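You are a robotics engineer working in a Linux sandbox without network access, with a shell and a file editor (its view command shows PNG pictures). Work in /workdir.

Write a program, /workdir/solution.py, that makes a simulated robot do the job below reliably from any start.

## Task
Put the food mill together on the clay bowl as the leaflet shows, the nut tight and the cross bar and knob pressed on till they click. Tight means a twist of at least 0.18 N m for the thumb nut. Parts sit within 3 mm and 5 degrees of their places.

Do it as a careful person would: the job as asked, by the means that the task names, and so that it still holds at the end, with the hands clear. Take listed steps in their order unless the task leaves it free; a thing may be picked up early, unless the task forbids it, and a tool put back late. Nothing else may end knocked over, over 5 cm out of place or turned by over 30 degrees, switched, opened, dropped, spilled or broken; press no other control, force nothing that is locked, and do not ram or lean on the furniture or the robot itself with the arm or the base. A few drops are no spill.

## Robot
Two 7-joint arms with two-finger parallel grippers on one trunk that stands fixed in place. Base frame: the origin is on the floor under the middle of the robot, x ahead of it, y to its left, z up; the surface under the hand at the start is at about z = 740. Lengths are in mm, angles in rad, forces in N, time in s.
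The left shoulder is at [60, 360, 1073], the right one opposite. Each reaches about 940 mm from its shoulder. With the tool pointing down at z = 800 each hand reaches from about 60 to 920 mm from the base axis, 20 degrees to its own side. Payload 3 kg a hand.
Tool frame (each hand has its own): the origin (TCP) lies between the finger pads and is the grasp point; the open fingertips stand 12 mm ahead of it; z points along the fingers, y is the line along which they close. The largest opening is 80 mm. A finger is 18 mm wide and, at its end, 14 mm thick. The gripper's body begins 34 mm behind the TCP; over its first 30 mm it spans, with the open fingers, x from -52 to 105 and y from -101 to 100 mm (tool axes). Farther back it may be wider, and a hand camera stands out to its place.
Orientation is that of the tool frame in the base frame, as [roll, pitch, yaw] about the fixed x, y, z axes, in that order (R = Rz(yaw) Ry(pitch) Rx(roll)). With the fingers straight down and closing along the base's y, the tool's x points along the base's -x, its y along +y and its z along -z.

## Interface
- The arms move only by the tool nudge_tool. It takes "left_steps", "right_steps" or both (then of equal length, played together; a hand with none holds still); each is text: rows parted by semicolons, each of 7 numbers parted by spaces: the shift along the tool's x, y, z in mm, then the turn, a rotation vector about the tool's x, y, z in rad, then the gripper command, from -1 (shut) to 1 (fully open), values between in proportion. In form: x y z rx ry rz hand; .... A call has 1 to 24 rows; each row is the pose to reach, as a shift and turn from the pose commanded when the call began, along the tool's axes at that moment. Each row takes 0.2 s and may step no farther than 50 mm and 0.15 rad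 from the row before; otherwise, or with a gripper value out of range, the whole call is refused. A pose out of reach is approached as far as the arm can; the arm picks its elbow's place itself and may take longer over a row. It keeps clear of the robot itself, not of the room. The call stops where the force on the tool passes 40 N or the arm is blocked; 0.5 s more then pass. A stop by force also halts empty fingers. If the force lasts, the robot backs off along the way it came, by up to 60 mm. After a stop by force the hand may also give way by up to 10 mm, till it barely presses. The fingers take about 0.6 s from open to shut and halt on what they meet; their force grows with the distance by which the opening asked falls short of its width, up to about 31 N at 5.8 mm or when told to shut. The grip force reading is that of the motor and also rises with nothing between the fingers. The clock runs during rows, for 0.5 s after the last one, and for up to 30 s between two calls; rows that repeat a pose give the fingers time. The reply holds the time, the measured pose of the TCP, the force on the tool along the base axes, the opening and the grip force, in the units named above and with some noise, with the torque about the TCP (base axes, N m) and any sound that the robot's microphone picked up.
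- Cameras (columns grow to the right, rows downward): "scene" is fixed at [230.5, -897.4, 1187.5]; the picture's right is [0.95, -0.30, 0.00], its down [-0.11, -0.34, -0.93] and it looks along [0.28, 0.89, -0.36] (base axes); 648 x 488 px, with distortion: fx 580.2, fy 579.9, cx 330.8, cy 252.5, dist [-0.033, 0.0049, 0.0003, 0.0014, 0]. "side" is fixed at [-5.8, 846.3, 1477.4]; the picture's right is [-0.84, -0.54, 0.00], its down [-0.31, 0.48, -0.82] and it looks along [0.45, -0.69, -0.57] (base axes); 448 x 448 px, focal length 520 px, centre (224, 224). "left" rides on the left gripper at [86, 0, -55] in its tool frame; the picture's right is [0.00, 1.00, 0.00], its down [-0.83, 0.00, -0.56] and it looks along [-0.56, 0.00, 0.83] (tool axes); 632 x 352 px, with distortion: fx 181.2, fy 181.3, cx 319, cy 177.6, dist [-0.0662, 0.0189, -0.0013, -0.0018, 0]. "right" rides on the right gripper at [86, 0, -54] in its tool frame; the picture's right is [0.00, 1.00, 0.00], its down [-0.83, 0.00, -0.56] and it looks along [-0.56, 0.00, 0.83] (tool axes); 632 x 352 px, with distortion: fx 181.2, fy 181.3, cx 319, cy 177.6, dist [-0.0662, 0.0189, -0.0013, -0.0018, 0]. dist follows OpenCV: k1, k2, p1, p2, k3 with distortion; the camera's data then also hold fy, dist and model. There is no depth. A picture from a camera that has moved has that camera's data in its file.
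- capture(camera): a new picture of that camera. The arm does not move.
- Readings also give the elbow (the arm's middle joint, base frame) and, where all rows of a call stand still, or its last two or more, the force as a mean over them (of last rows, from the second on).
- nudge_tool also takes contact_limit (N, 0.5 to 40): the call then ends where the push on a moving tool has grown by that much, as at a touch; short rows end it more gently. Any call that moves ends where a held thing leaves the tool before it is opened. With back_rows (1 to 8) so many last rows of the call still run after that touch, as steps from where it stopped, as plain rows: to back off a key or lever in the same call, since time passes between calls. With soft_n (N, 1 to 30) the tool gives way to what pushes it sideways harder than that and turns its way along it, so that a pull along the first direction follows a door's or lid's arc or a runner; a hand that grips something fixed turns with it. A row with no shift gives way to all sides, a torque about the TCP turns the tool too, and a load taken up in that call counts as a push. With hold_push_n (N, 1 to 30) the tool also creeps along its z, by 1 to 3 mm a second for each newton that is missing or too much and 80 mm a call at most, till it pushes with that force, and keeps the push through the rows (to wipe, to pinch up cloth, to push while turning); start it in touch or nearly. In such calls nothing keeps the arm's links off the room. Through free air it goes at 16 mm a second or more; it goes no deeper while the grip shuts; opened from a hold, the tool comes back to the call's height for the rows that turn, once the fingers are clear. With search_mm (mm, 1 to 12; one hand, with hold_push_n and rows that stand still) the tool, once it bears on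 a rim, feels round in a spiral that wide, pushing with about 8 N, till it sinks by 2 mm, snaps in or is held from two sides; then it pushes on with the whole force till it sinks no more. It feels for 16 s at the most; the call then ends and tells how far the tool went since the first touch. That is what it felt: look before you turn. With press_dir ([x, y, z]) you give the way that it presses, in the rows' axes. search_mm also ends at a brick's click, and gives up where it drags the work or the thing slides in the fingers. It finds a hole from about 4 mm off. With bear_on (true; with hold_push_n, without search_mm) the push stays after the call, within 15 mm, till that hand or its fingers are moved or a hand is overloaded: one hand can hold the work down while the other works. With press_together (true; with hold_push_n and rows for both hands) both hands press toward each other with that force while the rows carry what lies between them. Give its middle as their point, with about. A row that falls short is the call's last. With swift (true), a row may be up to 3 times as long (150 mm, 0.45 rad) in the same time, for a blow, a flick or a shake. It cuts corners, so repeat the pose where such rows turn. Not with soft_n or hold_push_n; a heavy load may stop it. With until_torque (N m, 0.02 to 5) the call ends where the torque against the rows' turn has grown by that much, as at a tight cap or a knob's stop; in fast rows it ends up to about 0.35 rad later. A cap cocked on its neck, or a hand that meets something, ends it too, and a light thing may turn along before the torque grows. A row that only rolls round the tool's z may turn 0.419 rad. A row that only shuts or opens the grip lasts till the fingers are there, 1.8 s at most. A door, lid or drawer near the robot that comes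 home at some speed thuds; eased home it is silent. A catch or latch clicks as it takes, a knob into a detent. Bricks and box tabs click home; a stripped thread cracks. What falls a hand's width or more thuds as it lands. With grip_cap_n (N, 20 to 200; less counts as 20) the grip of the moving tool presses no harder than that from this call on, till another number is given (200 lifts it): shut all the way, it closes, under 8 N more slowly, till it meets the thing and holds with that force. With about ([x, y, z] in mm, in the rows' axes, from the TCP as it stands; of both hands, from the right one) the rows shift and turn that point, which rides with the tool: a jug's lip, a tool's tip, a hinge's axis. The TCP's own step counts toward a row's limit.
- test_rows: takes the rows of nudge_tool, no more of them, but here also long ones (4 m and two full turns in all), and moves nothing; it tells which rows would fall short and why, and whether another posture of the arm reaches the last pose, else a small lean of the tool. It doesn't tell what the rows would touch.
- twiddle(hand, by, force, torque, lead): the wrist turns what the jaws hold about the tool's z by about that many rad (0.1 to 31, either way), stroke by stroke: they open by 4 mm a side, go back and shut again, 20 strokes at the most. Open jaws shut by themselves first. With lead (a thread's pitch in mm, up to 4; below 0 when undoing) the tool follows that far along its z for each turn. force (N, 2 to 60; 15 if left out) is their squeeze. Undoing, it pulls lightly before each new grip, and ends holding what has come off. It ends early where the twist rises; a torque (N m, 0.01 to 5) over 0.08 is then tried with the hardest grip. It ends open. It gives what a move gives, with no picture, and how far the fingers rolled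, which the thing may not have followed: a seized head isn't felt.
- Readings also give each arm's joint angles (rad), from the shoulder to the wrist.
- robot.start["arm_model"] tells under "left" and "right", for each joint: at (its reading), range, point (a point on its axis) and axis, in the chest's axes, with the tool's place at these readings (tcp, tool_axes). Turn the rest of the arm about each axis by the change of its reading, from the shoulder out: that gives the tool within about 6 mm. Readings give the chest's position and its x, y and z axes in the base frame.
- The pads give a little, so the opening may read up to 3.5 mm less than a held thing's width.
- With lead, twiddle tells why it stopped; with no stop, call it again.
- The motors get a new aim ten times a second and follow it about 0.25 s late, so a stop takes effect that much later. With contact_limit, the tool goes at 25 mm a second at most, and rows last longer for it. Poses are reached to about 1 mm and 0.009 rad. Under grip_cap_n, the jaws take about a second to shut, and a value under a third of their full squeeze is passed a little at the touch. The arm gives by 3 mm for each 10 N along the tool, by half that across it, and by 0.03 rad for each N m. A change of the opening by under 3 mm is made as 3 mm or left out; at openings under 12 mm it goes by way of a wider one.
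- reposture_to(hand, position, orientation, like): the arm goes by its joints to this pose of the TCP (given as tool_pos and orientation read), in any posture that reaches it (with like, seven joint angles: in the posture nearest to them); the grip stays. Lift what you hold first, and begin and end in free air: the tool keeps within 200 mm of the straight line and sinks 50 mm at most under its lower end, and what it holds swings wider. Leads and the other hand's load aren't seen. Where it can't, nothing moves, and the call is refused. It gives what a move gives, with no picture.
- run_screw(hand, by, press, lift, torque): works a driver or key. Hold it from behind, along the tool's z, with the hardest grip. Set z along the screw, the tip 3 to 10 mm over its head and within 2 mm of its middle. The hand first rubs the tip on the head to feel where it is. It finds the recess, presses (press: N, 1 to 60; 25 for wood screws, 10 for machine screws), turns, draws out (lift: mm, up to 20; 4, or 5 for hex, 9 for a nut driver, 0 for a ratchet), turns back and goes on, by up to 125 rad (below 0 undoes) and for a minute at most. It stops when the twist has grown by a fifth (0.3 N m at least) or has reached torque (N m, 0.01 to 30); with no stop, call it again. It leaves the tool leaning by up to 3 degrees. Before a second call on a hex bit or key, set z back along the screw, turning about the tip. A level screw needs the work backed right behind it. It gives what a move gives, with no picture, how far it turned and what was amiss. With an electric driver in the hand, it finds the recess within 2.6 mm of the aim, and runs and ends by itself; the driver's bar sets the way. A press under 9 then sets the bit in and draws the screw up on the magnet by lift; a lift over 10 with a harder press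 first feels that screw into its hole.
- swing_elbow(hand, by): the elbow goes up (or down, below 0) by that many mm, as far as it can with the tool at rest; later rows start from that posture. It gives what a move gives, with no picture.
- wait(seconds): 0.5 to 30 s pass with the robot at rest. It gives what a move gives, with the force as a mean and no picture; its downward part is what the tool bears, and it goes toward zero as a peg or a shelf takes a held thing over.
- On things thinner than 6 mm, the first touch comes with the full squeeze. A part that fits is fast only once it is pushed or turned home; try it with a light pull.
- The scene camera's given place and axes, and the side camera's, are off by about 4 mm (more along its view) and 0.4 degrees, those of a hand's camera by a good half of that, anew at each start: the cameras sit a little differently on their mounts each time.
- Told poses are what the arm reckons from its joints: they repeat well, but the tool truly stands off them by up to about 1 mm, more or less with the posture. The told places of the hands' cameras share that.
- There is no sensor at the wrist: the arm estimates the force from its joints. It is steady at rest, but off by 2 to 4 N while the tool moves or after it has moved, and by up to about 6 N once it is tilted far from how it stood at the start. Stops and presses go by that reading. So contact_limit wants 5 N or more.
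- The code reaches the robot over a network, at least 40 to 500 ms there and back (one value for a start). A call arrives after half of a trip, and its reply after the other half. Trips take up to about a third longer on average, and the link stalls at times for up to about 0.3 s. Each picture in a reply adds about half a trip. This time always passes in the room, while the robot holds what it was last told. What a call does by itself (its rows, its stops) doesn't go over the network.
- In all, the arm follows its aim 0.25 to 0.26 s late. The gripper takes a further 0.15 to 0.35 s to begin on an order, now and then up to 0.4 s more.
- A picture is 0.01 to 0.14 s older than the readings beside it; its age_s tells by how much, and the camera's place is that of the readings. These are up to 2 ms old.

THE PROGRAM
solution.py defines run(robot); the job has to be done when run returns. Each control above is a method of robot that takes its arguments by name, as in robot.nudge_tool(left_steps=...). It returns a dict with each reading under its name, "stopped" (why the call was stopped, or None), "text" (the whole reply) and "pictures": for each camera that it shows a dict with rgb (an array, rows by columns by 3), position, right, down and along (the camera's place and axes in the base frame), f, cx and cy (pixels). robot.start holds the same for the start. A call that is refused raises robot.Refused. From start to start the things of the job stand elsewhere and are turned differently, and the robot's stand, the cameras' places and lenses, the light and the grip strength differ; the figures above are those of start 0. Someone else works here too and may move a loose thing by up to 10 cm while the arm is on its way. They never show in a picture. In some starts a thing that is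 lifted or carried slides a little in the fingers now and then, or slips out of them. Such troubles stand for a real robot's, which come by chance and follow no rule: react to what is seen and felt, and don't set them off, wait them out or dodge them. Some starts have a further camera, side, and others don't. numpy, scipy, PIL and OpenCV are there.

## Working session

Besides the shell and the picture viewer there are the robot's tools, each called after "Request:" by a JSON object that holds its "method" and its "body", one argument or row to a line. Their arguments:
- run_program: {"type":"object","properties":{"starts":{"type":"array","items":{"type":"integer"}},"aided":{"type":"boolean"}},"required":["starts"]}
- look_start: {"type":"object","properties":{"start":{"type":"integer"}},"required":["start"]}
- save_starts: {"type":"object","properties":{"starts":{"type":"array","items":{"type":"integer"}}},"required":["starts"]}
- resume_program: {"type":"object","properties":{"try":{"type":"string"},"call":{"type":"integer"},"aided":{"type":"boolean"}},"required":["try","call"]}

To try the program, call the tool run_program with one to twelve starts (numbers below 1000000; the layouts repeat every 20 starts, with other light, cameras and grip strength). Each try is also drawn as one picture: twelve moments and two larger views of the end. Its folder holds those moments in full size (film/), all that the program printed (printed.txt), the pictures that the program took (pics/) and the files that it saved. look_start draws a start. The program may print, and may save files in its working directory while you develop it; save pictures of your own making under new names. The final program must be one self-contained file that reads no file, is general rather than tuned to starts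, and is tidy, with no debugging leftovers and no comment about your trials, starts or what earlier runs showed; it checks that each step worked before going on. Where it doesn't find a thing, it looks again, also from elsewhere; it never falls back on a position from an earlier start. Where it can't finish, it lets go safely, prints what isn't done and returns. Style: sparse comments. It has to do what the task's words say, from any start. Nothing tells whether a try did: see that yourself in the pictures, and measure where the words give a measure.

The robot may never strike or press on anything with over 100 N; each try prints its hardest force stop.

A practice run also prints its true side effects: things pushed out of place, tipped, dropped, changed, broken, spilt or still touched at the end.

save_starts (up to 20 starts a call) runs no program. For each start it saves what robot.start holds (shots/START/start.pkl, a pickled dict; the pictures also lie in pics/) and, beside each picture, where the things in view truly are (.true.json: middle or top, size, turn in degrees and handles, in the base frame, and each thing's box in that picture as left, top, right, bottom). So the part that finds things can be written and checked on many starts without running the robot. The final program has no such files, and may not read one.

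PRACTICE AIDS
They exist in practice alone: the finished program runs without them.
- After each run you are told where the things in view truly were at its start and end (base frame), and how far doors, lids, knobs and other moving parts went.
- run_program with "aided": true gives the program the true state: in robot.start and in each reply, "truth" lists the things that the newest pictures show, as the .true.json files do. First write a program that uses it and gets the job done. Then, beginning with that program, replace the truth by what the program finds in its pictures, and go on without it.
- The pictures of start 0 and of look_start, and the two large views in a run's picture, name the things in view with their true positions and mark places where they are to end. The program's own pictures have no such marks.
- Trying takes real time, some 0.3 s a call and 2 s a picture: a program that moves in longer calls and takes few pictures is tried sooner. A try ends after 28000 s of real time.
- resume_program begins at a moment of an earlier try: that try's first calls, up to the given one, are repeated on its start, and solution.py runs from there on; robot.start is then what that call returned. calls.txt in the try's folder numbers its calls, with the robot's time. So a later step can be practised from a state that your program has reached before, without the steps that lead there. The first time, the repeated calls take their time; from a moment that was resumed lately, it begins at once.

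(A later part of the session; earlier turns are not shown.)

```bash
cd /workdir && cat src/c_parts.py src/e_arm.py
```

```text
# ---------------------------------------------------------------- the things

ROUND = 24
STANDING, LYING, INVERTED = range(3)
CRANK_PIN = 68.0
WALL_LEAN = 0.405


class Kind:
    """A thing's looks and bulk. Turns tells in how many yaws it is the same.

    Falls tells which way is down when it lies, and when it is upside down; heights, on what it may rest;
    leans, how steeply it may lean on something.
    """

    def __init__(self, name, colour, turns, shape, bulk, patch=None, heights=(0, 7, 15), falls=(), leans=(),
                 slack=(5, 5, 2, 0.01, 0.01, 0.1), crisp=1.0):
        self.name, self.colour, self.turns, self.shape, self.bulk = name, colour, turns, shape, np.vstack(bulk)
        self.patch, self.heights = self.bulk if patch is None else patch, heights
        self.slack, self.crisp = slack, crisp
        self.middle = (self.bulk.min(0) + self.bulk.max(0)) / 2
        self.rests = [self.resting(vec(*down)) for down in (-UP, *falls)]
        self.leans = [self.resting(turn([0, lean, 0]) @ -UP) for lean in leans]

    def resting(self, down):
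        pose = Pose(R=turn(unit(np.cross(UP, down) + (1e-6, 0, 0)) * math.acos(-down[2])))
        return pose.moved(np.r_[-pose(self.middle)[:2], TABLE - self.lowest(pose)])

    def lowest(self, pose):
        return min(pose.p[2], pose(self.bulk)[:, 2].min())

    def posture(self, pose):
        return int(np.argmin([abs(rest.tilt - pose.tilt) for rest in self.rests]))

    def hover(self, pose, board):
        """How far the thing is above, or below, the nearest surface that it may rest on."""
        foot = min(pose(self.bulk), key=operator.itemgetter(2))
        on_board = board is not None and (np.abs(board.inv(foot)[:2]) < (125, 65)).all()
        return min((self.lowest(pose) - TABLE - height for height in self.heights[int(on_board):] or [0]), key=abs)

    @functools.cache
    def template(self, rest):
        """The edges as seen from above, spots of the thing's colour, and a halo round them."""
        patch = rest(self.patch)
        points, tangents, shown = self.shape.edges(rest.inv(patch.mean(0) + 3000 * UP))
        picked = np.flatnonzero(shown)[::max(1, shown.sum() // 45)]
        tops = {tuple(cell): point for point in patch[patch[:, 2].argsort()] for cell in [(point[:2] / 4).round()]}
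        tops = np.array([tops[cell] for cell in sorted(tops)])
        corners = cv2.convexHull(np.float32(tops[:, :2]))[:, 0]
        outline = np.vstack([np.linspace(a, b, math.ceil(math.dist(a, b) / 2), endpoint=False)
                             for a, b in zip(corners, np.roll(corners, -1, 0))])
        outward = unit(np.roll(outline, 2, 0) - np.roll(outline, -2, 0)) @ [[0, 1], [-1, 0]]
        halo = (outline + 7 * outward)[::max(1, len(outline) // 16)]
        nearest = np.linalg.norm(halo[:, None] - tops[:, :2], axis=2).argmin(1)
        spots = np.vstack([np.random.default_rng(0).permutation(some)[:14] for some in (tops, patch)])
        spots -= 2 * unit(spots - patch.mean(0))
        return rest(points[picked]), tangents[picked] @ rest.R.T, spots, np.c_[halo, tops[nearest, 2]]

    def yaws(self, rest):
        turns = 1 if 0.1 < rest.tilt < 3 else self.turns
        if turns == ROUND:
            return [0.0]
        span = 2 * math.pi / turns
        return np.linspace(0, span, math.ceil(span * np.linalg.norm(self.bulk, axis=1).max() / 7), endpoint=False)


def bowl_kind():
    shape = Shape().ring(95.1, 79.5).ring(89.1, 79.5)
    return Kind("bowl", "clay", ROUND, shape, [turned([(50, 0), (80, 35), (95, 70), (95, 81), (89, 81)])],
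                turned([(0, 8), (45, 8), (75, 38), (92, 80)]), heights=(0,))


def hopper_marks():
    """The edges by which the hopper's yaw shows: its ears with their posts, and its handle."""
    shape = Shape()
    shape.wells.append((82.4, 86.5, 69.4))
    for k in (-1, 1):
        shape.line((k * 103.3, -11.4, 69.4), (k * 103.3, 11.4, 69.4)).lathe([(3.5, 70), (3.5, 79)], (k * 95, 0))
        for y in (-11.4, 11.4):
            shape.line((k * 87, y, 69.4), (k * 103.3, y, 69.4))
        shape.line((k * 7.5, -88, 61.7), (k * 7.5, -101, 61.7))
        for z, facing in ((65.1, -k), (54.3, k)):
            shape.line((k * 10.4, -110, z), (k * 10.4, -184, z), (facing, 0, 0), step=4)
    return shape


def hopper_kind():
    shape, handle = hopper_marks().ring(82.4, 69.4).ring(48, 2.7), slab(-11, 11, -193, -103, 61)
    bulk = [turned([(48, 2), (56, 2), (82.4, 64), (86.5, 69.4), (82.4, 69.4)]), slab(-7, 7, -103, -86, 63),
            handle + 7 * UP, handle - 8 * UP]
    for k in (-1, 1):
        shape.ring(86.5, 69.4, span=(k * 0.16, k * (math.pi - 0.16))[::k])
        bulk += [slab(-8, 8, -11.4, 11.4, 69.4) + (k * 95, 0, 0), turned([(3.5, 72), (3.5, 81)], (k * 95, 0))]
    bulk += [upright((0, 0, 0), math.radians(a))(slab(68, 105, -7, 7, z)) for a in (-30, 90, 210) for z in (18, 32)]
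    return Kind("hopper", "green", 1, shape, bulk, handle, heights=(0,))


def sieve_kind():
    shape = Shape().ring(54, 2.4).lathe([(6, 3), (6, 18)]).ring(6, 18.5).ring(3.9, 21)
    bulk = [turned([(54, 0), (54, 2.4), (6, 2.4), (6, 21), (0, 21)])]
    return Kind("sieve", "steel", ROUND, shape, bulk, leans=(0.28, 0.6, 0.95))


def paddle_kind():
    shape = Shape().lathe([(12.7, 12), (12.7, 26)]).ring(12.7, 27).lathe([(6, 26), (6, 74)]).ring(6, 74)
    shape.outline(box(-4.15, 4.15, -4.15, 4.15), 81.3).lathe([(3, 81), (3, 91)]).ring(1.9, 92)
    bulk = [turned([(12.7, 0), (12.7, 27), (6, 27), (6, 80), (3, 81), (3, 92)], step=4)]
    for start in (0, math.pi):
        shape.ring(50, 2.1, span=(start, start + 2), rise=16.8)
        for a, z in ((start, 2.1), (start + 2, 18.9)):
            shape.line(15 * level(a) + z * UP, 49 * level(a) + z * UP)
        bulk += [[r * level(start + a) + (2.1 + 8.4 * a) * UP for r in range(15, 51, 5) for a in np.linspace(0, 2, r // 2)]]
    return Kind("paddle", "steel", 2, shape, bulk, falls=[(-0.824, 0.37, 0.429)], crisp=1.25)


def spring_kind():
    shape = Shape().lathe([(9.5, 1), (9.5, 34)]).ring(9.5, 33.5).ring(9.5, 1)
    return Kind("spring", "coil", ROUND, shape, [turned([(9.7, 0), (9.7, 35), (7.5, 35)], step=3)],
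                falls=[(0, -1, 0)], slack=(0.4, 0.4, 0.1, 0.003, 0.003, 0.01), crisp=0.1)


def bar_kind():
    shape = Shape().plate(box(-103.4, 103.4, -12, 12), 0, 8, step=3)
    shape.ring(4.25, 8, (95, 0)).ring(4.25, 8, (-95, 0)).ring(6.8, 8)
    bulk = [slab(-104, 104, -12, 12, z, 4) for z in (0, 8)]
    return Kind("bar", "green", 2, shape, bulk, leans=(0.2, 0.42, 0.64))


def crank_kind():
    pin = (CRANK_PIN, 0)
    shape = Shape().outline(box(-4.8, 4.8, -4.8, 4.8), 7.5).lathe([(4, 8), (4, 24)], pin).ring(4, 24.5, pin)
    shape.ring(2.5, 26, pin).line((-11, -5, 7.5), (-11, 5, 7.5)).line((78, -3, 7.5), (78, 3, 7.5))
    for k in (-1, 1):
        shape.line((-5, k * 10.6, 7.5), (73, k * 7.9, 7.5)).line((-5, k * 10.6, 0), (73, k * 7.9, 0), (0, k, 0))
    shape.plates.append((np.array([(-10, -10.5), (77, -7.6), (77, 7.6), (-10, 10.5)]), 7.5))
    bulk = [slab(-11, 78, -9, 9, z, 4) for z in (0, 7.5)] + [turned([(4, 10), (4, 26)], pin, step=3)]
    return Kind("crank", "steel", 1, shape, bulk)


def nut_kind():
    profile = [(7.5, 0), (7.5, 4), (12.8, 4), (12.8, 15)]
    shape = Shape().lathe(profile).ring(12.8, 15).ring(3.25, 15).ring(12.8, 4).ring(7.5, 0).ring(3.25, 0)
    bulk = [turned([(4, 0), *profile, (4, 15)], step=3)]
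    return Kind("nut", "brass", ROUND, shape, bulk, heights=(0, 7), falls=[(0, -1, 0), UP])


def knob_kind():
    profile = [(11.7, 0), (11.8, 18.1), (15.6, 24), (15.6, 32.8), (14.6, 35), (12.8, 37.1)]
    return Kind("knob", "green", ROUND, Shape().rounded(profile), [turned(profile + [(0, 38)], step=3)],
                heights=(0, 7), falls=[(0, -0.987, -0.16), UP])


def board_kind():
    shape = Shape().outline(box(-135, 135, -75, 75), 7, step=8)
    top = slab(-135, 135, -75, 75, 7)
    bulk = [top, turned([(6, 7), (6, 17), (0, 17)], (100, -41))]
    for x in (-85, -35, 40):
        shape.line((x - 4, -66, 15), (x - 4, 66, 15), step=8).line((x + 4, -66, 15), (x + 4, 66, 15), step=8)
        bulk.append(slab(x - 4, x + 4, -71, 71, 15))
    return Kind("board", "wood", 1, shape, bulk, top, heights=(0,))


def leaflet_kind():
    lean = Pose((0, -96.5, 3), turn([1.05, 0, 0]))
    shape = Shape().line((-210, -96.5, 3), (210, -96.5, 3), step=10)
    for x in (-210, 210):
        shape.line(lean((x, 0, 0)), lean((x, 130, 0)), step=10)
    bulk = [lean(slab(-211, 211, 0, 303, 0, 8)), slab(-211, 211, -96, 96, 4, 12)]
    return Kind("leaflet", "steel", 1, shape, bulk, lean(slab(-210, 210, 0, 40, 0)), heights=(0,))


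BOWL, HOPPER, SIEVE, PADDLE, SPRING = bowl_kind(), hopper_kind(), sieve_kind(), paddle_kind(), spring_kind()
BAR, CRANK, NUT, KNOB, BOARD, LEAFLET = bar_kind(), crank_kind(), nut_kind(), knob_kind(), board_kind(), leaflet_kind()
BOWL_RIM, BOWL_SILHOUETTE, HOPPER_MARKS = Shape().ring(95.1, 79.5), Shape().ring(96.1, 79.5), hopper_marks()


# ---------------------------------------------------------------- arms

DOWN = np.diag([-1.0, 1, -1])
SHUT, WIDE = 0.0, 80.0
UPPER_ARM, FOREARM = 326.6, 392.8


class Trouble(Exception):
    """A step went wrong."""


class Slip(Trouble):
    """The held thing has left the fingers."""


class OutOfReach(Trouble):
    """The arm went as far as it could."""


def straight(start, end, pace):
    way, angle = start.apart(end)
    count = max(1, math.ceil(max(way / pace, angle / 0.11)))
    spin = rotvec(end.R @ start.R.T)
    return [start.moved((end.p - start.p) * k / count, spin * k / count) for k in range(1, count + 1)]


def backed(tool, way):
    return tool.moved(-way * tool.R[:, 2])


class Arm:
    def __init__(self, robot, name, readings):
        self.robot, self.name, self.readings = robot, name, readings
        self.side = 1 if name == "left" else -1
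        self.shoulder = readings["chest position"] + vec(60, 360 * self.side, 0)
        self.rest = hand_pose((360, 540 * self.side, 1075), 0, -0.17)
        self.posture = self.reading("joint angles")
        self.aim, self.opening, self.heard = self.pose, WIDE, ""
        self.load = self.lost = self.grip = self.held = None
        self.mount, self.bias, self.tint = MOUNT, np.zeros(3), np.zeros(2)

    def reading(self, name):
        return np.array(self.readings[f"{self.name}_{name}"], float)

    @property
    def pose(self):
        return Pose(self.reading("tool_pos"), Rotation.from_euler("xyz", self.reading("orientation")).as_matrix())

    @property
    def gap(self):
        return float(self.reading("finger_gap"))

    @property
    def parked(self):
        return self.pose.apart(self.rest)[0] < 20

    def shot(self):
        picture = self.robot.capture(camera=self.name)["pictures"][self.name]
        return picture, self.pose, self.gap

    def view(self, picture, _, gap):
        return View(picture, (camera_pose(picture) @ MOUNT.inv).moved(-self.bias), self.mount, gap, self.tint)

    def look(self):
        return self.view(*self.shot())

    def calibrate(self, shots):
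        self.bias = np.median([(camera_pose(picture) @ MOUNT.inv).p - tool.p for picture, tool, _ in shots], 0)
        tints = np.vstack([chroma(picture["rgb"])[:222:3, ::3].reshape(-1, 2) for picture, _, _ in shots])
        self.tint = np.median(tints[tints[:, 0] < np.percentile(tints[:, 0], 15) + 0.05], 0)
        self.mount = calibrate([self.view(*shot) for shot in shots])

    def skeleton(self, tool):
        """The elbow and the wrist for this pose, and by roughly how many mm it lies within the arm's reach."""
        along = tool.R[:, 2]
        flange = tool.p - 207 * along
        out = level(heading(flange - self.shoulder))
        ahead = unit(np.cross(along, np.cross(UP, out)))
        wrist = flange - 88 * ahead
        span = norm(wrist - self.shoulder)
        fold = math.acos(np.clip((span ** 2 + FOREARM ** 2 - UPPER_ARM ** 2) / (2 * span * FOREARM), -1, 1))
        dip = fold - math.asin((wrist - self.shoulder)[2] / span)
        elbow = wrist - FOREARM * (math.cos(dip) * out - math.sin(dip) * UP)
        bend = math.atan2(-along[2], along @ out) - dip + 0.21
        roll = math.atan2(tool.R[:, 0] @ np.cross(along, ahead), -tool.R[:, 0] @ ahead)
        ease = min(UPPER_ARM + FOREARM - 8 - span, span - 250, 150 * (bend + 0.3), 150 * (2.6 - bend),
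                   150 * (2.75 - abs(wrap(roll + 0.785 * self.side))), norm(flange - self.shoulder * (1, -1, 1)) - 250)
        return elbow, wrist, ease

    def polar(self, tool):
        out, yaw, middle = tool.p - self.shoulder, Pose(R=tool.R @ DOWN).yaw, -0.785 * self.side
        lean = rotvec(turn(-yaw * UP) @ tool.R @ DOWN)
        return vec(norm(out[:2]), heading(out), out[2], middle + wrap(yaw - heading(out) - middle), *lean)

    def swing(self, start, end, pace=40.0):
        """Poses on a way round the shoulder that keeps the wrist within its range."""
        a, b = self.polar(start), self.polar(end)
        count = max(1, math.ceil(start.apart(end)[0] / pace))
        while True:
            poses = [Pose(self.shoulder + v[0] * level(v[1]) + v[2] * UP, turn((v[1] + v[3]) * UP) @ turn(v[4:]) @ DOWN)
                     for v in np.linspace(a, b, count + 1)]
            excess = max(max(way / pace, angle * 330 / pace) for way, angle in map(Pose.apart, poses, poses[1:]))
            if excess <= 1:
                return poses[1:]
            count = math.ceil(count * excess)

    def rows(self, poses):
        rows, last = [], np.zeros(3)
        for step in (self.aim.inv @ pose for pose in poses):
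            spin = rotvec(step.R)
            last = min(spin, spin - 2 * math.pi * unit(spin), key=lambda s: norm(s - last))
            rows.append(" ".join(f"{v:.4f}" for v in (*step.p, *last, self.opening / 40 - 1)))
        return {f"{self.name}_steps": "; ".join(rows)}

    def reaches(self, *stations):
        poses = [pose for a, b in zip((self.aim, *stations), stations) for pose in self.swing(a, b, 260)]
        try:
            return "short" not in self.robot.test_rows(**self.rows(poses))["text"]
        except self.robot.Refused:
            return False

    def nudge(self, poses, **options):
        try:
            reply = self.robot.nudge_tool(**self.rows(poses), **options)
        except self.robot.Refused as refusal:
            raise Trouble(f"a move was refused: {refusal}") from None
        self.readings.update(reply)
        self.heard += " ".join(line for line in reply["text"].splitlines() if "heard" in line)
        line, self.aim = unit(poses[-1].p - poses[0].p), poses[-1]
        if "row's line" in reply["text"]:
            self.aim = self.aim.moved(line * (line @ (self.pose.p - self.aim.p)))
        elif reply["stopped"] or "now the measured" in reply["text"]:
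            self.aim = self.pose
        log_call(self, poses, options, reply)  # dev
        if self.load and ("left the tool" in reply["text"] or self.gap < max(self.grip.width - 5, 1)):
            self.load, self.lost = None, self.load
            raise Slip(f"the {self.lost.kind.name} slipped out of the fingers")
        return reply["stopped"]

    def follow(self, poses, **options):
        """Plays the poses, and tells whether a limit given in the options ended the move."""
        count = math.ceil(len(poses) / 24)
        for k in range(count):
            batch = poses[len(poses) * k // count:len(poses) * (k + 1) // count]
            stopped = self.nudge(batch, **options)
            if stopped and options:
                return True
            if stopped:
                raise Trouble(f"the {self.name} arm was stopped on its way")
            way, angle = self.pose.apart(batch[-1])
            if not options and (way > 6 or angle > 0.035):
                self.aim = self.pose
                raise OutOfReach(f"the {self.name} arm did not reach its aim")
        return False

    def lift_elbow(self):
        """The elbow drifts down as the hand goes about, and would end up against the trunk."""
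        if self.reading("elbow")[2] < self.skeleton(self.pose)[0][2] - 40:
            with contextlib.suppress(self.robot.Refused):
                self.readings.update(self.robot.swing_elbow(hand=self.name, by=300))
                self.aim = self.pose
                note("elbow", self.name, self.reading("elbow"))  # dev

    def unwind(self, goal):
        """Goes by the joints, into a posture like that of the start."""
        try:
            self.readings.update(self.robot.reposture_to(
                hand=self.name, position=goal.p.tolist(), like=self.posture.tolist(),
                orientation=Rotation.from_matrix(goal.R).as_euler("xyz").tolist()))
        except self.robot.Refused:
            raise Trouble(f"the {self.name} arm is stuck") from None
        self.aim = self.pose

    def move(self, goal, pace=30.0, **options):
        return self.follow(straight(self.aim, goal, pace), **options)

    def feel(self, goal, way, pace, limit):
        """Goes onto the goal along that direction unless it meets something. Tells how far short it ends."""
        start = goal.moved(way * (way @ (self.aim.p - goal.p)))
        self.follow(straight(start, goal, pace), contact_limit=limit)
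        return float(way @ (goal.p - self.pose.p))

    def trust(self, share):
        """Corrects the aim by the readings; only in free air."""
        self.aim = self.aim.moved(share * (self.pose.p - self.aim.p), share * rotvec(self.pose.R @ self.aim.R.T))

    def settle(self, goal, pace=30.0):
        """The arm leaves out very small steps, so each correction comes by way of a larger one."""
        for _ in range(3):
            self.follow(straight(self.aim, goal.moved(3 * UP, 0.024 * UP), pace) + [goal])
            miss, angle = self.pose.p - goal.p, self.pose.apart(goal)[1]
            self.trust(0.75)
            if norm(miss * (1, 1, 0.4)) < 0.5 and angle < 0.004:
                break

    def jaws(self, opening, **options):
        self.opening = opening
        if opening != SHUT:
            self.load = None
        self.nudge([self.aim] * 2, **options)

    def roll(self, angle, **options):
        count = math.ceil(abs(angle) / 0.4)
        return self.nudge([self.aim @ upright((0, 0, 0), angle * (k + 1) / count) for k in range(count)], **options)

    def roll_to(self, goal):
        """Goes to a pose that lies close by but for a roll."""
        angle = (self.aim.inv @ goal).yaw
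        count = math.ceil(abs(angle) / 0.4 + 1e-6)
        self.follow([goal @ upright((0, 0, 0), angle * (k / count - 1)) for k in range(count + 1)])
```

```bash
cd /workdir && cat src/d_vision.py
```

```text
# ---------------------------------------------------------------- pictures

MOUNT = Pose([85.65, 0, -54.55], Rotation.from_euler("xyz", [-34.22, 0, 90], degrees=True).as_matrix())
TINTS = {"table": (0, 0), "steel": (0.31, -0.02), "green": (0.09, 0.36), "brass": (1.05, 0.22),
         "wood": (0.85, 0.07), "clay": (1.3, -0.12)}
COLOURS = [*TINTS, "coil"]


def chroma(rgb):
    red, green, blue = np.moveaxis(np.log(cv2.GaussianBlur(rgb.astype(np.float32), (0, 0), 0.7) + 6), 2, 0)
    return np.dstack([red - blue, green - (red + blue) / 2])


def camera_pose(picture):
    axes = np.array([picture["right"], picture["down"], picture["along"]]).T
    return Pose(picture["position"], Rotation.from_matrix(axes).as_matrix())


def sample(image, uv, how=cv2.INTER_LINEAR):
    return cv2.remap(image, np.asarray(uv, np.float32), None, how)


def slopes(image):
    return cv2.Scharr(image, -1, 1, 0) / 32, cv2.Scharr(image, -1, 0, 1) / 32


class View:
    """One picture of a hand camera."""

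    def __init__(self, picture, tool, mount, gap, table_tint):
        self.rgb, self.tool, self.mount, self.gap = picture["rgb"].astype(np.float32), tool, mount, gap
        self.pose = tool @ mount
        self.focal = vec(picture["f"], picture.get("fy", picture["f"]))
        self.centre = vec(picture["cx"], picture["cy"])
        self.dist = picture.get("dist", np.zeros(5))
        smooth = cv2.GaussianBlur(self.rgb, (0, 0), 0.7)
        self.slopes = slopes(smooth)
        tint = chroma(self.rgb) - table_tint
        misfit = np.dstack([((tint - t) ** 2 * (1, 6)).sum(2) for t in TINTS.values()]).astype(np.float32)
        likeness = np.exp((misfit.min(2, keepdims=True) - misfit) / 0.04)
        shares = likeness / likeness.sum(2, keepdims=True)
        sparkle = np.sqrt(np.abs(cv2.cornerMinEigenVal(np.log(smooth.mean(2) + 20), 3, 3)))
        self.colours = np.dstack([shares, np.clip(sparkle / 0.04 - 0.4, 0, 1) * (0.3 + 0.7 * shares[..., 1])])
        self.clear = self.past_the_hand()

    def past_the_hand(self):
        clear = np.ones(self.rgb.shape[:2], np.uint8)
        clear[:3] = clear[:, :3] = clear[:, -3:] = 0
        clear[round(self.pixels(self.mount.inv([20, 0, -33]))[1]):] = 0
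        for side in (-1, 1):
            for joint in (((0, 15, 12), (0, 17, -7)), ((7, 17, -7), (13, 27, -22)), ((11, 27, -22), (11, 27, -40))):
                corners = [(x, side * (self.gap / 2 + y), z) for x in (-10, 10) for *ys, z in joint for y in ys]
                cv2.fillConvexPoly(clear, cv2.convexHull(np.int32(self.pixels(self.mount.inv(corners)).round())), 0)
        return cv2.erode(clear, np.ones((3, 3))).astype(np.float32)

    def from_tool(self, tool):
        """The same picture in a frame in which the tool has this pose."""
        view = copy.copy(self)
        view.pose = tool @ self.mount
        return view

    def without(self, points):
        """The same picture, blind round the points."""
        view, points = copy.copy(self), self.pose.inv(points)
        view.clear = self.clear.copy()
        for uv, depth in zip(np.int32(self.pixels(points).round()).tolist(), points[:, 2]):
            cv2.circle(view.clear, uv, round(2 + 4 * self.focal[0] / max(depth, 15)), 0, -1)
        return view

    def silhouettes(self):
        """The same picture with no edges but those between the table and other things."""
        view, table = copy.copy(self), cv2.GaussianBlur(np.dstack([100 * self.colours[..., 0]] * 3), (0, 0), 0.7)
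        view.slopes = slopes(table)
        return view

    def pixels(self, points):
        depth = np.maximum(points[..., 2], 1)
        x, y = np.clip(points[..., 0] / depth, -3, 3), np.clip(points[..., 1] / depth, -3, 3)
        k1, k2, p1, p2 = self.dist[:4]
        r2 = x * x + y * y
        swell = 1 + k1 * r2 + k2 * r2 * r2
        bent = x * swell + 2 * p1 * x * y + p2 * (r2 + 2 * x * x), y * swell + p1 * (r2 + 2 * y * y) + 2 * p2 * x * y
        return self.centre + self.focal * np.stack(bent, -1)

    def project(self, points):
        return self.pixels(self.pose.inv(points))

    def sees(self, points):
        return sample(self.clear, self.project(points)[None])[0] > 0.9

    def share(self, colour, points):
        """How much of the colour shows at the points."""
        seen = self.sees(points)
        return sample(self.colours, self.project(points)[None])[0, seen, COLOURS.index(colour)].sum() / max(seen.sum(), 1)

    def contrast(self, colour, points):
        """The share of the colour within the points' outline, less its share just outside."""
        uv = self.project(points)
        hull = cv2.convexHull(np.int32((16 * uv.clip(-500, 1500)).round()))
        zones = np.zeros(self.clear.shape, np.uint8)
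        for zone, width in ((2, round(8 + 1200 / max(norm(points[0] - self.pose.p), 60))), (0, 3)):
            cv2.polylines(zones, [hull], True, zone, width, shift=4)
        zones = cv2.fillConvexPoly(zones, hull, 1, shift=4) * self.clear
        share = self.colours[..., COLOURS.index(colour)]
        inside, outside = share[zones == 1], share[zones == 2]
        return inside.mean() - outside.mean() if min(len(inside), len(outside)) > 20 else 0.0

    def find_edges(self, uv, normals, reach):
        """For each pixel, the way along its normal to the best edge nearby, and that edge's strength."""
        steps = np.arange(-reach - 0.5, reach + 0.51, 0.5)
        gx, gy = (sample(g, uv[:, None] + steps[:, None] * normals[:, None], cv2.INTER_CUBIC) for g in self.slopes)
        nx, ny = normals.T[:, :, None, None]
        across = np.linalg.norm(gx * nx + gy * ny, axis=2)
        clean = np.maximum(across - 1.5 * np.linalg.norm(gx * ny - gy * nx, axis=2), 0)
        peak = (across[:, 1:-1] >= across[:, :-2]) & (across[:, 1:-1] > across[:, 2:])
        merit = peak * np.sqrt(clean[:, 1:-1]) * np.exp(-(steps[1:-1] / reach) ** 2)
        row, best = np.arange(len(uv)), merit.argmax(1) + 1
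        before, at, after = (across[row, best + k] for k in (-1, 0, 1))
        offset = steps[best] + np.clip(0.25 * (before - after) / np.minimum(before - 2 * at + after, -1e-6), -1, 1)
        return offset, np.clip((clean[row, best] - 1.5) / 5, 0, 1) * (merit.max(1) > 0)


def calibrate(views):
    """The camera's true place on the hand, from where the dark pads of the open fingers show."""
    edges = (((8.2, 49.9, -4.2), (8.2, 49.8, 9.1), (0, 1, 0)), ((7, 48.9, -5.15), (-8.3, 48.9, -5.15), (0, 1, 0)),
             ((-9.3, 43, -5.15), (-9.3, 48, -5.15), (-1, 0, 0)), ((8.2, 42, 10.15), (8.2, 48.5, 10.15), (0, 0, 1)))
    outside, inside = (np.vstack([(np.linspace(a, b, 8) + k * vec(*out)) * (1, side, 1)
                                  for a, b, out in edges for side in (-1, 1)]) for k in (0.5, -0.5))
    grey = cv2.GaussianBlur(np.mean([view.rgb.mean(2) for view in views], 0), (0, 0), 0.6)
    shift = np.zeros(3)
    for step in (1, 0.2, 0.05):
        shifts = shift + step * np.mgrid[-8:9, -8:9, -8:9].reshape(3, -1).T
        light, dark = (sample(grey, views[0].pixels(MOUNT.inv(points - shifts[:, None])), cv2.INTER_CUBIC)
                       for points in (outside, inside))
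        shift = shifts[np.sqrt(np.maximum(light - dark, 0)).sum(1).argmax()]
    return MOUNT.moved(shift)


def matches(shape, pose, view, others, reach):
    """Pairs the shape's edges with the picture's: offsets, strengths and their change with the pose."""
    points, tangents, shown = shape.edges(pose.inv(view.pose.p))
    points, tangents = pose(points[shown]), tangents[shown] @ pose.R.T
    shown = view.sees(points) if len(points) else np.zeros(0, bool)
    for other, where in others:
        shown &= ~other.hides(where.inv(points), where.inv(view.pose.p))
    if shown.sum() < 4:
        return np.zeros(0), np.zeros(0), np.zeros((0, 6))
    points, tangents = points[shown], tangents[shown]
    uv = view.project(points)
    slope = np.stack([view.project(points + 0.01 * axis) - uv for axis in np.eye(3)], -1) / 0.01
    along = unit(np.einsum("nij,nj->ni", slope, tangents))
    normals = np.c_[along[:, 1], -along[:, 0]]
    change = np.einsum("ni,nij->nj", normals, slope)
    return *view.find_edges(uv, normals, reach), np.c_[change, np.cross(points - pose.p, change)]


def fit(shape, guess, views, slack, others=(), reaches=(6, 6, 4, 3, 2, 2, 1.5)):
    """Moves the shape onto the pictures' edges, held to the guess by the slack in x, y, z and the three turns.

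    Returns its support, the share of the shape's edges that the pictures bear out, and the pose.
    """
    pose, hold = guess, np.diag(1 / np.maximum(slack, 1e-4) ** 2)
    for reach in reaches:
        offset, strength, change = map(np.concatenate, zip(*(matches(shape, pose, v, others, reach) for v in views)))
        if len(offset) < 12:
            return 0.0, guess
        away = np.r_[pose.p - guess.p, rotvec(pose.R @ guess.R.T)]
        step = np.zeros(6)
        for _ in range(3):
            weight = 0.7 * strength / (1 + ((offset - change @ step) / (reach / 4)) ** 2)
            step = np.linalg.solve(change.T @ (change * weight[:, None]) + hold,
                                   change.T @ (offset * weight) - hold @ away)
        pose = pose.moved(step[:3], step[3:])
    return float(np.mean(np.sqrt(strength) * np.exp(-((offset - change @ step) / 0.8) ** 2))), pose


class Chart:
    """What several views show of a patch of the table, in level layers."""

    CELL, RIM = 2.0, 130

    def __init__(self, views, low, high):
        self.views, self.low, self.layers = views, vec(*low), {}
        self.size = tuple(8 * np.ceil((vec(*high) - self.low) / self.CELL / 8).astype(int))

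    def places(self, cells):
        return self.low + self.CELL * np.asarray(cells, float)

    def layer(self, z):
        """The share of each colour, then the strength of edges as cosine and sine of twice their direction."""
        z = 4 * round(z / 4)
        if z not in self.layers:
            coarse = self.places(np.moveaxis(np.mgrid[:self.size[0]:8, :self.size[1]:8], 0, 2) + 3.5)
            points = np.dstack([coarse, np.full(coarse.shape[:2], z)])
            total, weights = 0, 1e-3
            for view in self.views:
                ray = view.pose.p - points
                nearness = (ray[..., 2] / np.linalg.norm(ray, axis=2)) ** 4
                grid = cv2.resize(np.dstack([view.project(points), nearness]).astype(np.float32), self.size[::-1])
                uv = np.ascontiguousarray(grid[..., :2])
                weight = (grid[..., 2] * sample(view.clear, uv))[..., None]
                gx, gy = (cv2.Sobel(sample(view.rgb, uv), -1, *d, scale=1 / 8) for d in ((0, 1), (1, 0)))
                xx, yy, xy = (cv2.transform(g, np.ones((1, 3))) for g in (gx * gx, gy * gy, gx * gy))
                edges = np.dstack([yy - xx, -2 * xy]) / (xx + yy + 40)[..., None]
                total = total + weight * np.dstack([sample(view.colours, uv), edges])
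                weights = weights + weight
            self.layers[z] = np.moveaxis(cv2.GaussianBlur(total / weights, (0, 0), 0.6), 2, 0).astype(np.float16)
        return self.layers[z]

    def cover(self, points, margin):
        """The cells that lie within the margin of the points' outline."""
        cells = np.int32(((points[:, :2] - self.low) / self.CELL).round())[:, ::-1]
        hull = cv2.convexHull(np.ascontiguousarray(cells))
        mask = cv2.fillConvexPoly(np.zeros(self.size, np.uint8), hull, 1)
        return cv2.polylines(mask, [hull], True, 1, max(1, round(2 * margin / self.CELL))) > 0

    def search(self, kind, rest, allowed, height=0, count=3):
        """The likeliest poses of a thing that lies as in the rest pose, turned and shifted on the level."""
        rows, columns = np.nonzero(allowed)
        if not len(rows):
            return []
        corner, size = np.array([rows.min(), columns.min()]), (np.ptp(rows) + 1, np.ptp(columns) + 1)
        padded = functools.cache(lambda z, channel: np.pad(self.layer(z)[channel].astype(np.float32), self.RIM))
        colour = COLOURS.index(kind.colour)
        points, tangents, spots, halo = kind.template(rest)
        best, best_yaw = np.full(size, -1, np.float32), np.zeros(size, np.float32)
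        for yaw in kind.yaws(rest):
            spin = upright((0, 0, 0), yaw)
            twice = 2 * (np.arctan2(tangents[:, 1], tangents[:, 0]) + yaw)
            terms = ((points, -2, kind.crisp * np.cos(twice)), (points, -1, kind.crisp * np.sin(twice)),
                     (spots, colour, np.full(len(spots), 0.6)), (halo, colour, np.full(len(halo), -0.6)))
            score = np.zeros(size, np.float32)
            for where, channel, weights in terms:
                cells = (self.RIM + corner + spin(where)[:, :2] / self.CELL).round().astype(int)
                for (i, j), z, weight in zip(cells, where[:, 2] + height, weights / len(where)):
                    cv2.scaleAdd(padded(4 * round(z / 4), channel)[i:i + size[0], j:j + size[1]], weight, score, score)
            best_yaw[score > best] = yaw
            best = np.maximum(best, score)
        best[~allowed[corner[0]:, corner[1]:][:size[0], :size[1]]] = -1
        peaks = np.argwhere((best == ndimage.maximum_filter(best, 9)) & (best > 0.1))
        peaks = sorted(map(tuple, peaks), key=lambda cell: -best[cell])[:count]
        return [(float(best[c]), upright((*self.places(corner + c), height), best_yaw[c]) @ rest) for c in peaks]

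    def table_top(self):
        labels, count = ndimage.label(self.layer(TABLE)[0] > 0.7)
        largest = labels == 1 + np.argmax(np.bincount(labels.ravel(), minlength=2)[1:])
        return self.cover(self.places(np.argwhere(largest)), 1) if count else largest


def standout(colour, points, views):
    return np.mean([view.contrast(colour, points) for view in views])


def judge(kind, guess, views, slack, others=(), reaches=(6, 6, 4, 3, 2, 2, 1.5)):
    """Fits the thing, and rates the result by its edges and by its colour against that of its surroundings."""
    support, pose = fit(kind.shape, guess, views, slack, others, reaches)
    return kind.crisp * support + (1.5 - kind.crisp) * standout(kind.colour, pose(kind.patch), views), pose


def nearest_views(views, point, count=5):
    return sorted((v for v in views if v.sees(point[None])[0]), key=lambda v: norm(v.pose.p - point))[:count] or views


def find(kind, chart, allowed, board, last):
    """The best rated pose of the thing in the allowed cells. A leaning or fallen pose has to fit clearly better."""
    on_board = beside_board = allowed
    if board is not None and len(kind.heights) > 1:
        on_board = allowed & chart.cover(board(BOARD.patch), 4)
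        beside_board = allowed & ~chart.cover(board(BOARD.patch * 0.95), 1)

    def likely(rest):
        guesses = [guess for height in kind.heights
                   for _, guess in chart.search(kind, rest, on_board if height else beside_board, height, 2)]
        if kind in (BOARD, CRANK) or (kind is NUT and kind.posture(rest) == LYING):
            guesses += [Pose(guess(kind.middle)) @ upright((0, 0, 0), math.pi) @ Pose(-guess(kind.middle)) @ guess
                        for guess in guesses]
        return guesses

    def rated(guess, slack, handicap):
        rating, pose = judge(kind, guess, nearest_views(chart.views, guess(kind.middle)), slack)
        hover = kind.hover(pose, board)
        return rating - handicap - 0.03 * np.clip(hover - 1, 0, 3) - 0.06 * np.clip(-hover - 1.5, 0, 3), rating, pose

    def tried(guesses):
        snug = [rated(guess, kind.slack, 0.06 * (guess.tilt > 0.04)) for guess in guesses]
        if kind in (BOWL, BOARD, LEAFLET, SPRING):
            return snug
        return snug + [rated(guess, (5, 5, 5, 0.15, 0.15, 0.1), 0.06 + 0.06 * (guess.tilt > 0.6)) for guess in guesses]

    found = [(0, 0.0, None)] + tried([guess for rest in kind.rests for guess in likely(rest)] + [last] * bool(last))
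    if max(found, key=first)[1] < 0.8:
        found += tried([guess for lean in kind.leans for guess in likely(lean)])
    _, rating, pose = max(found, key=first)
    if pose and (hover := kind.hover(pose, board)) < 4:
        pose = pose.raised(np.clip(hover, -1, 1.5) - hover)
    return rating, pose
```

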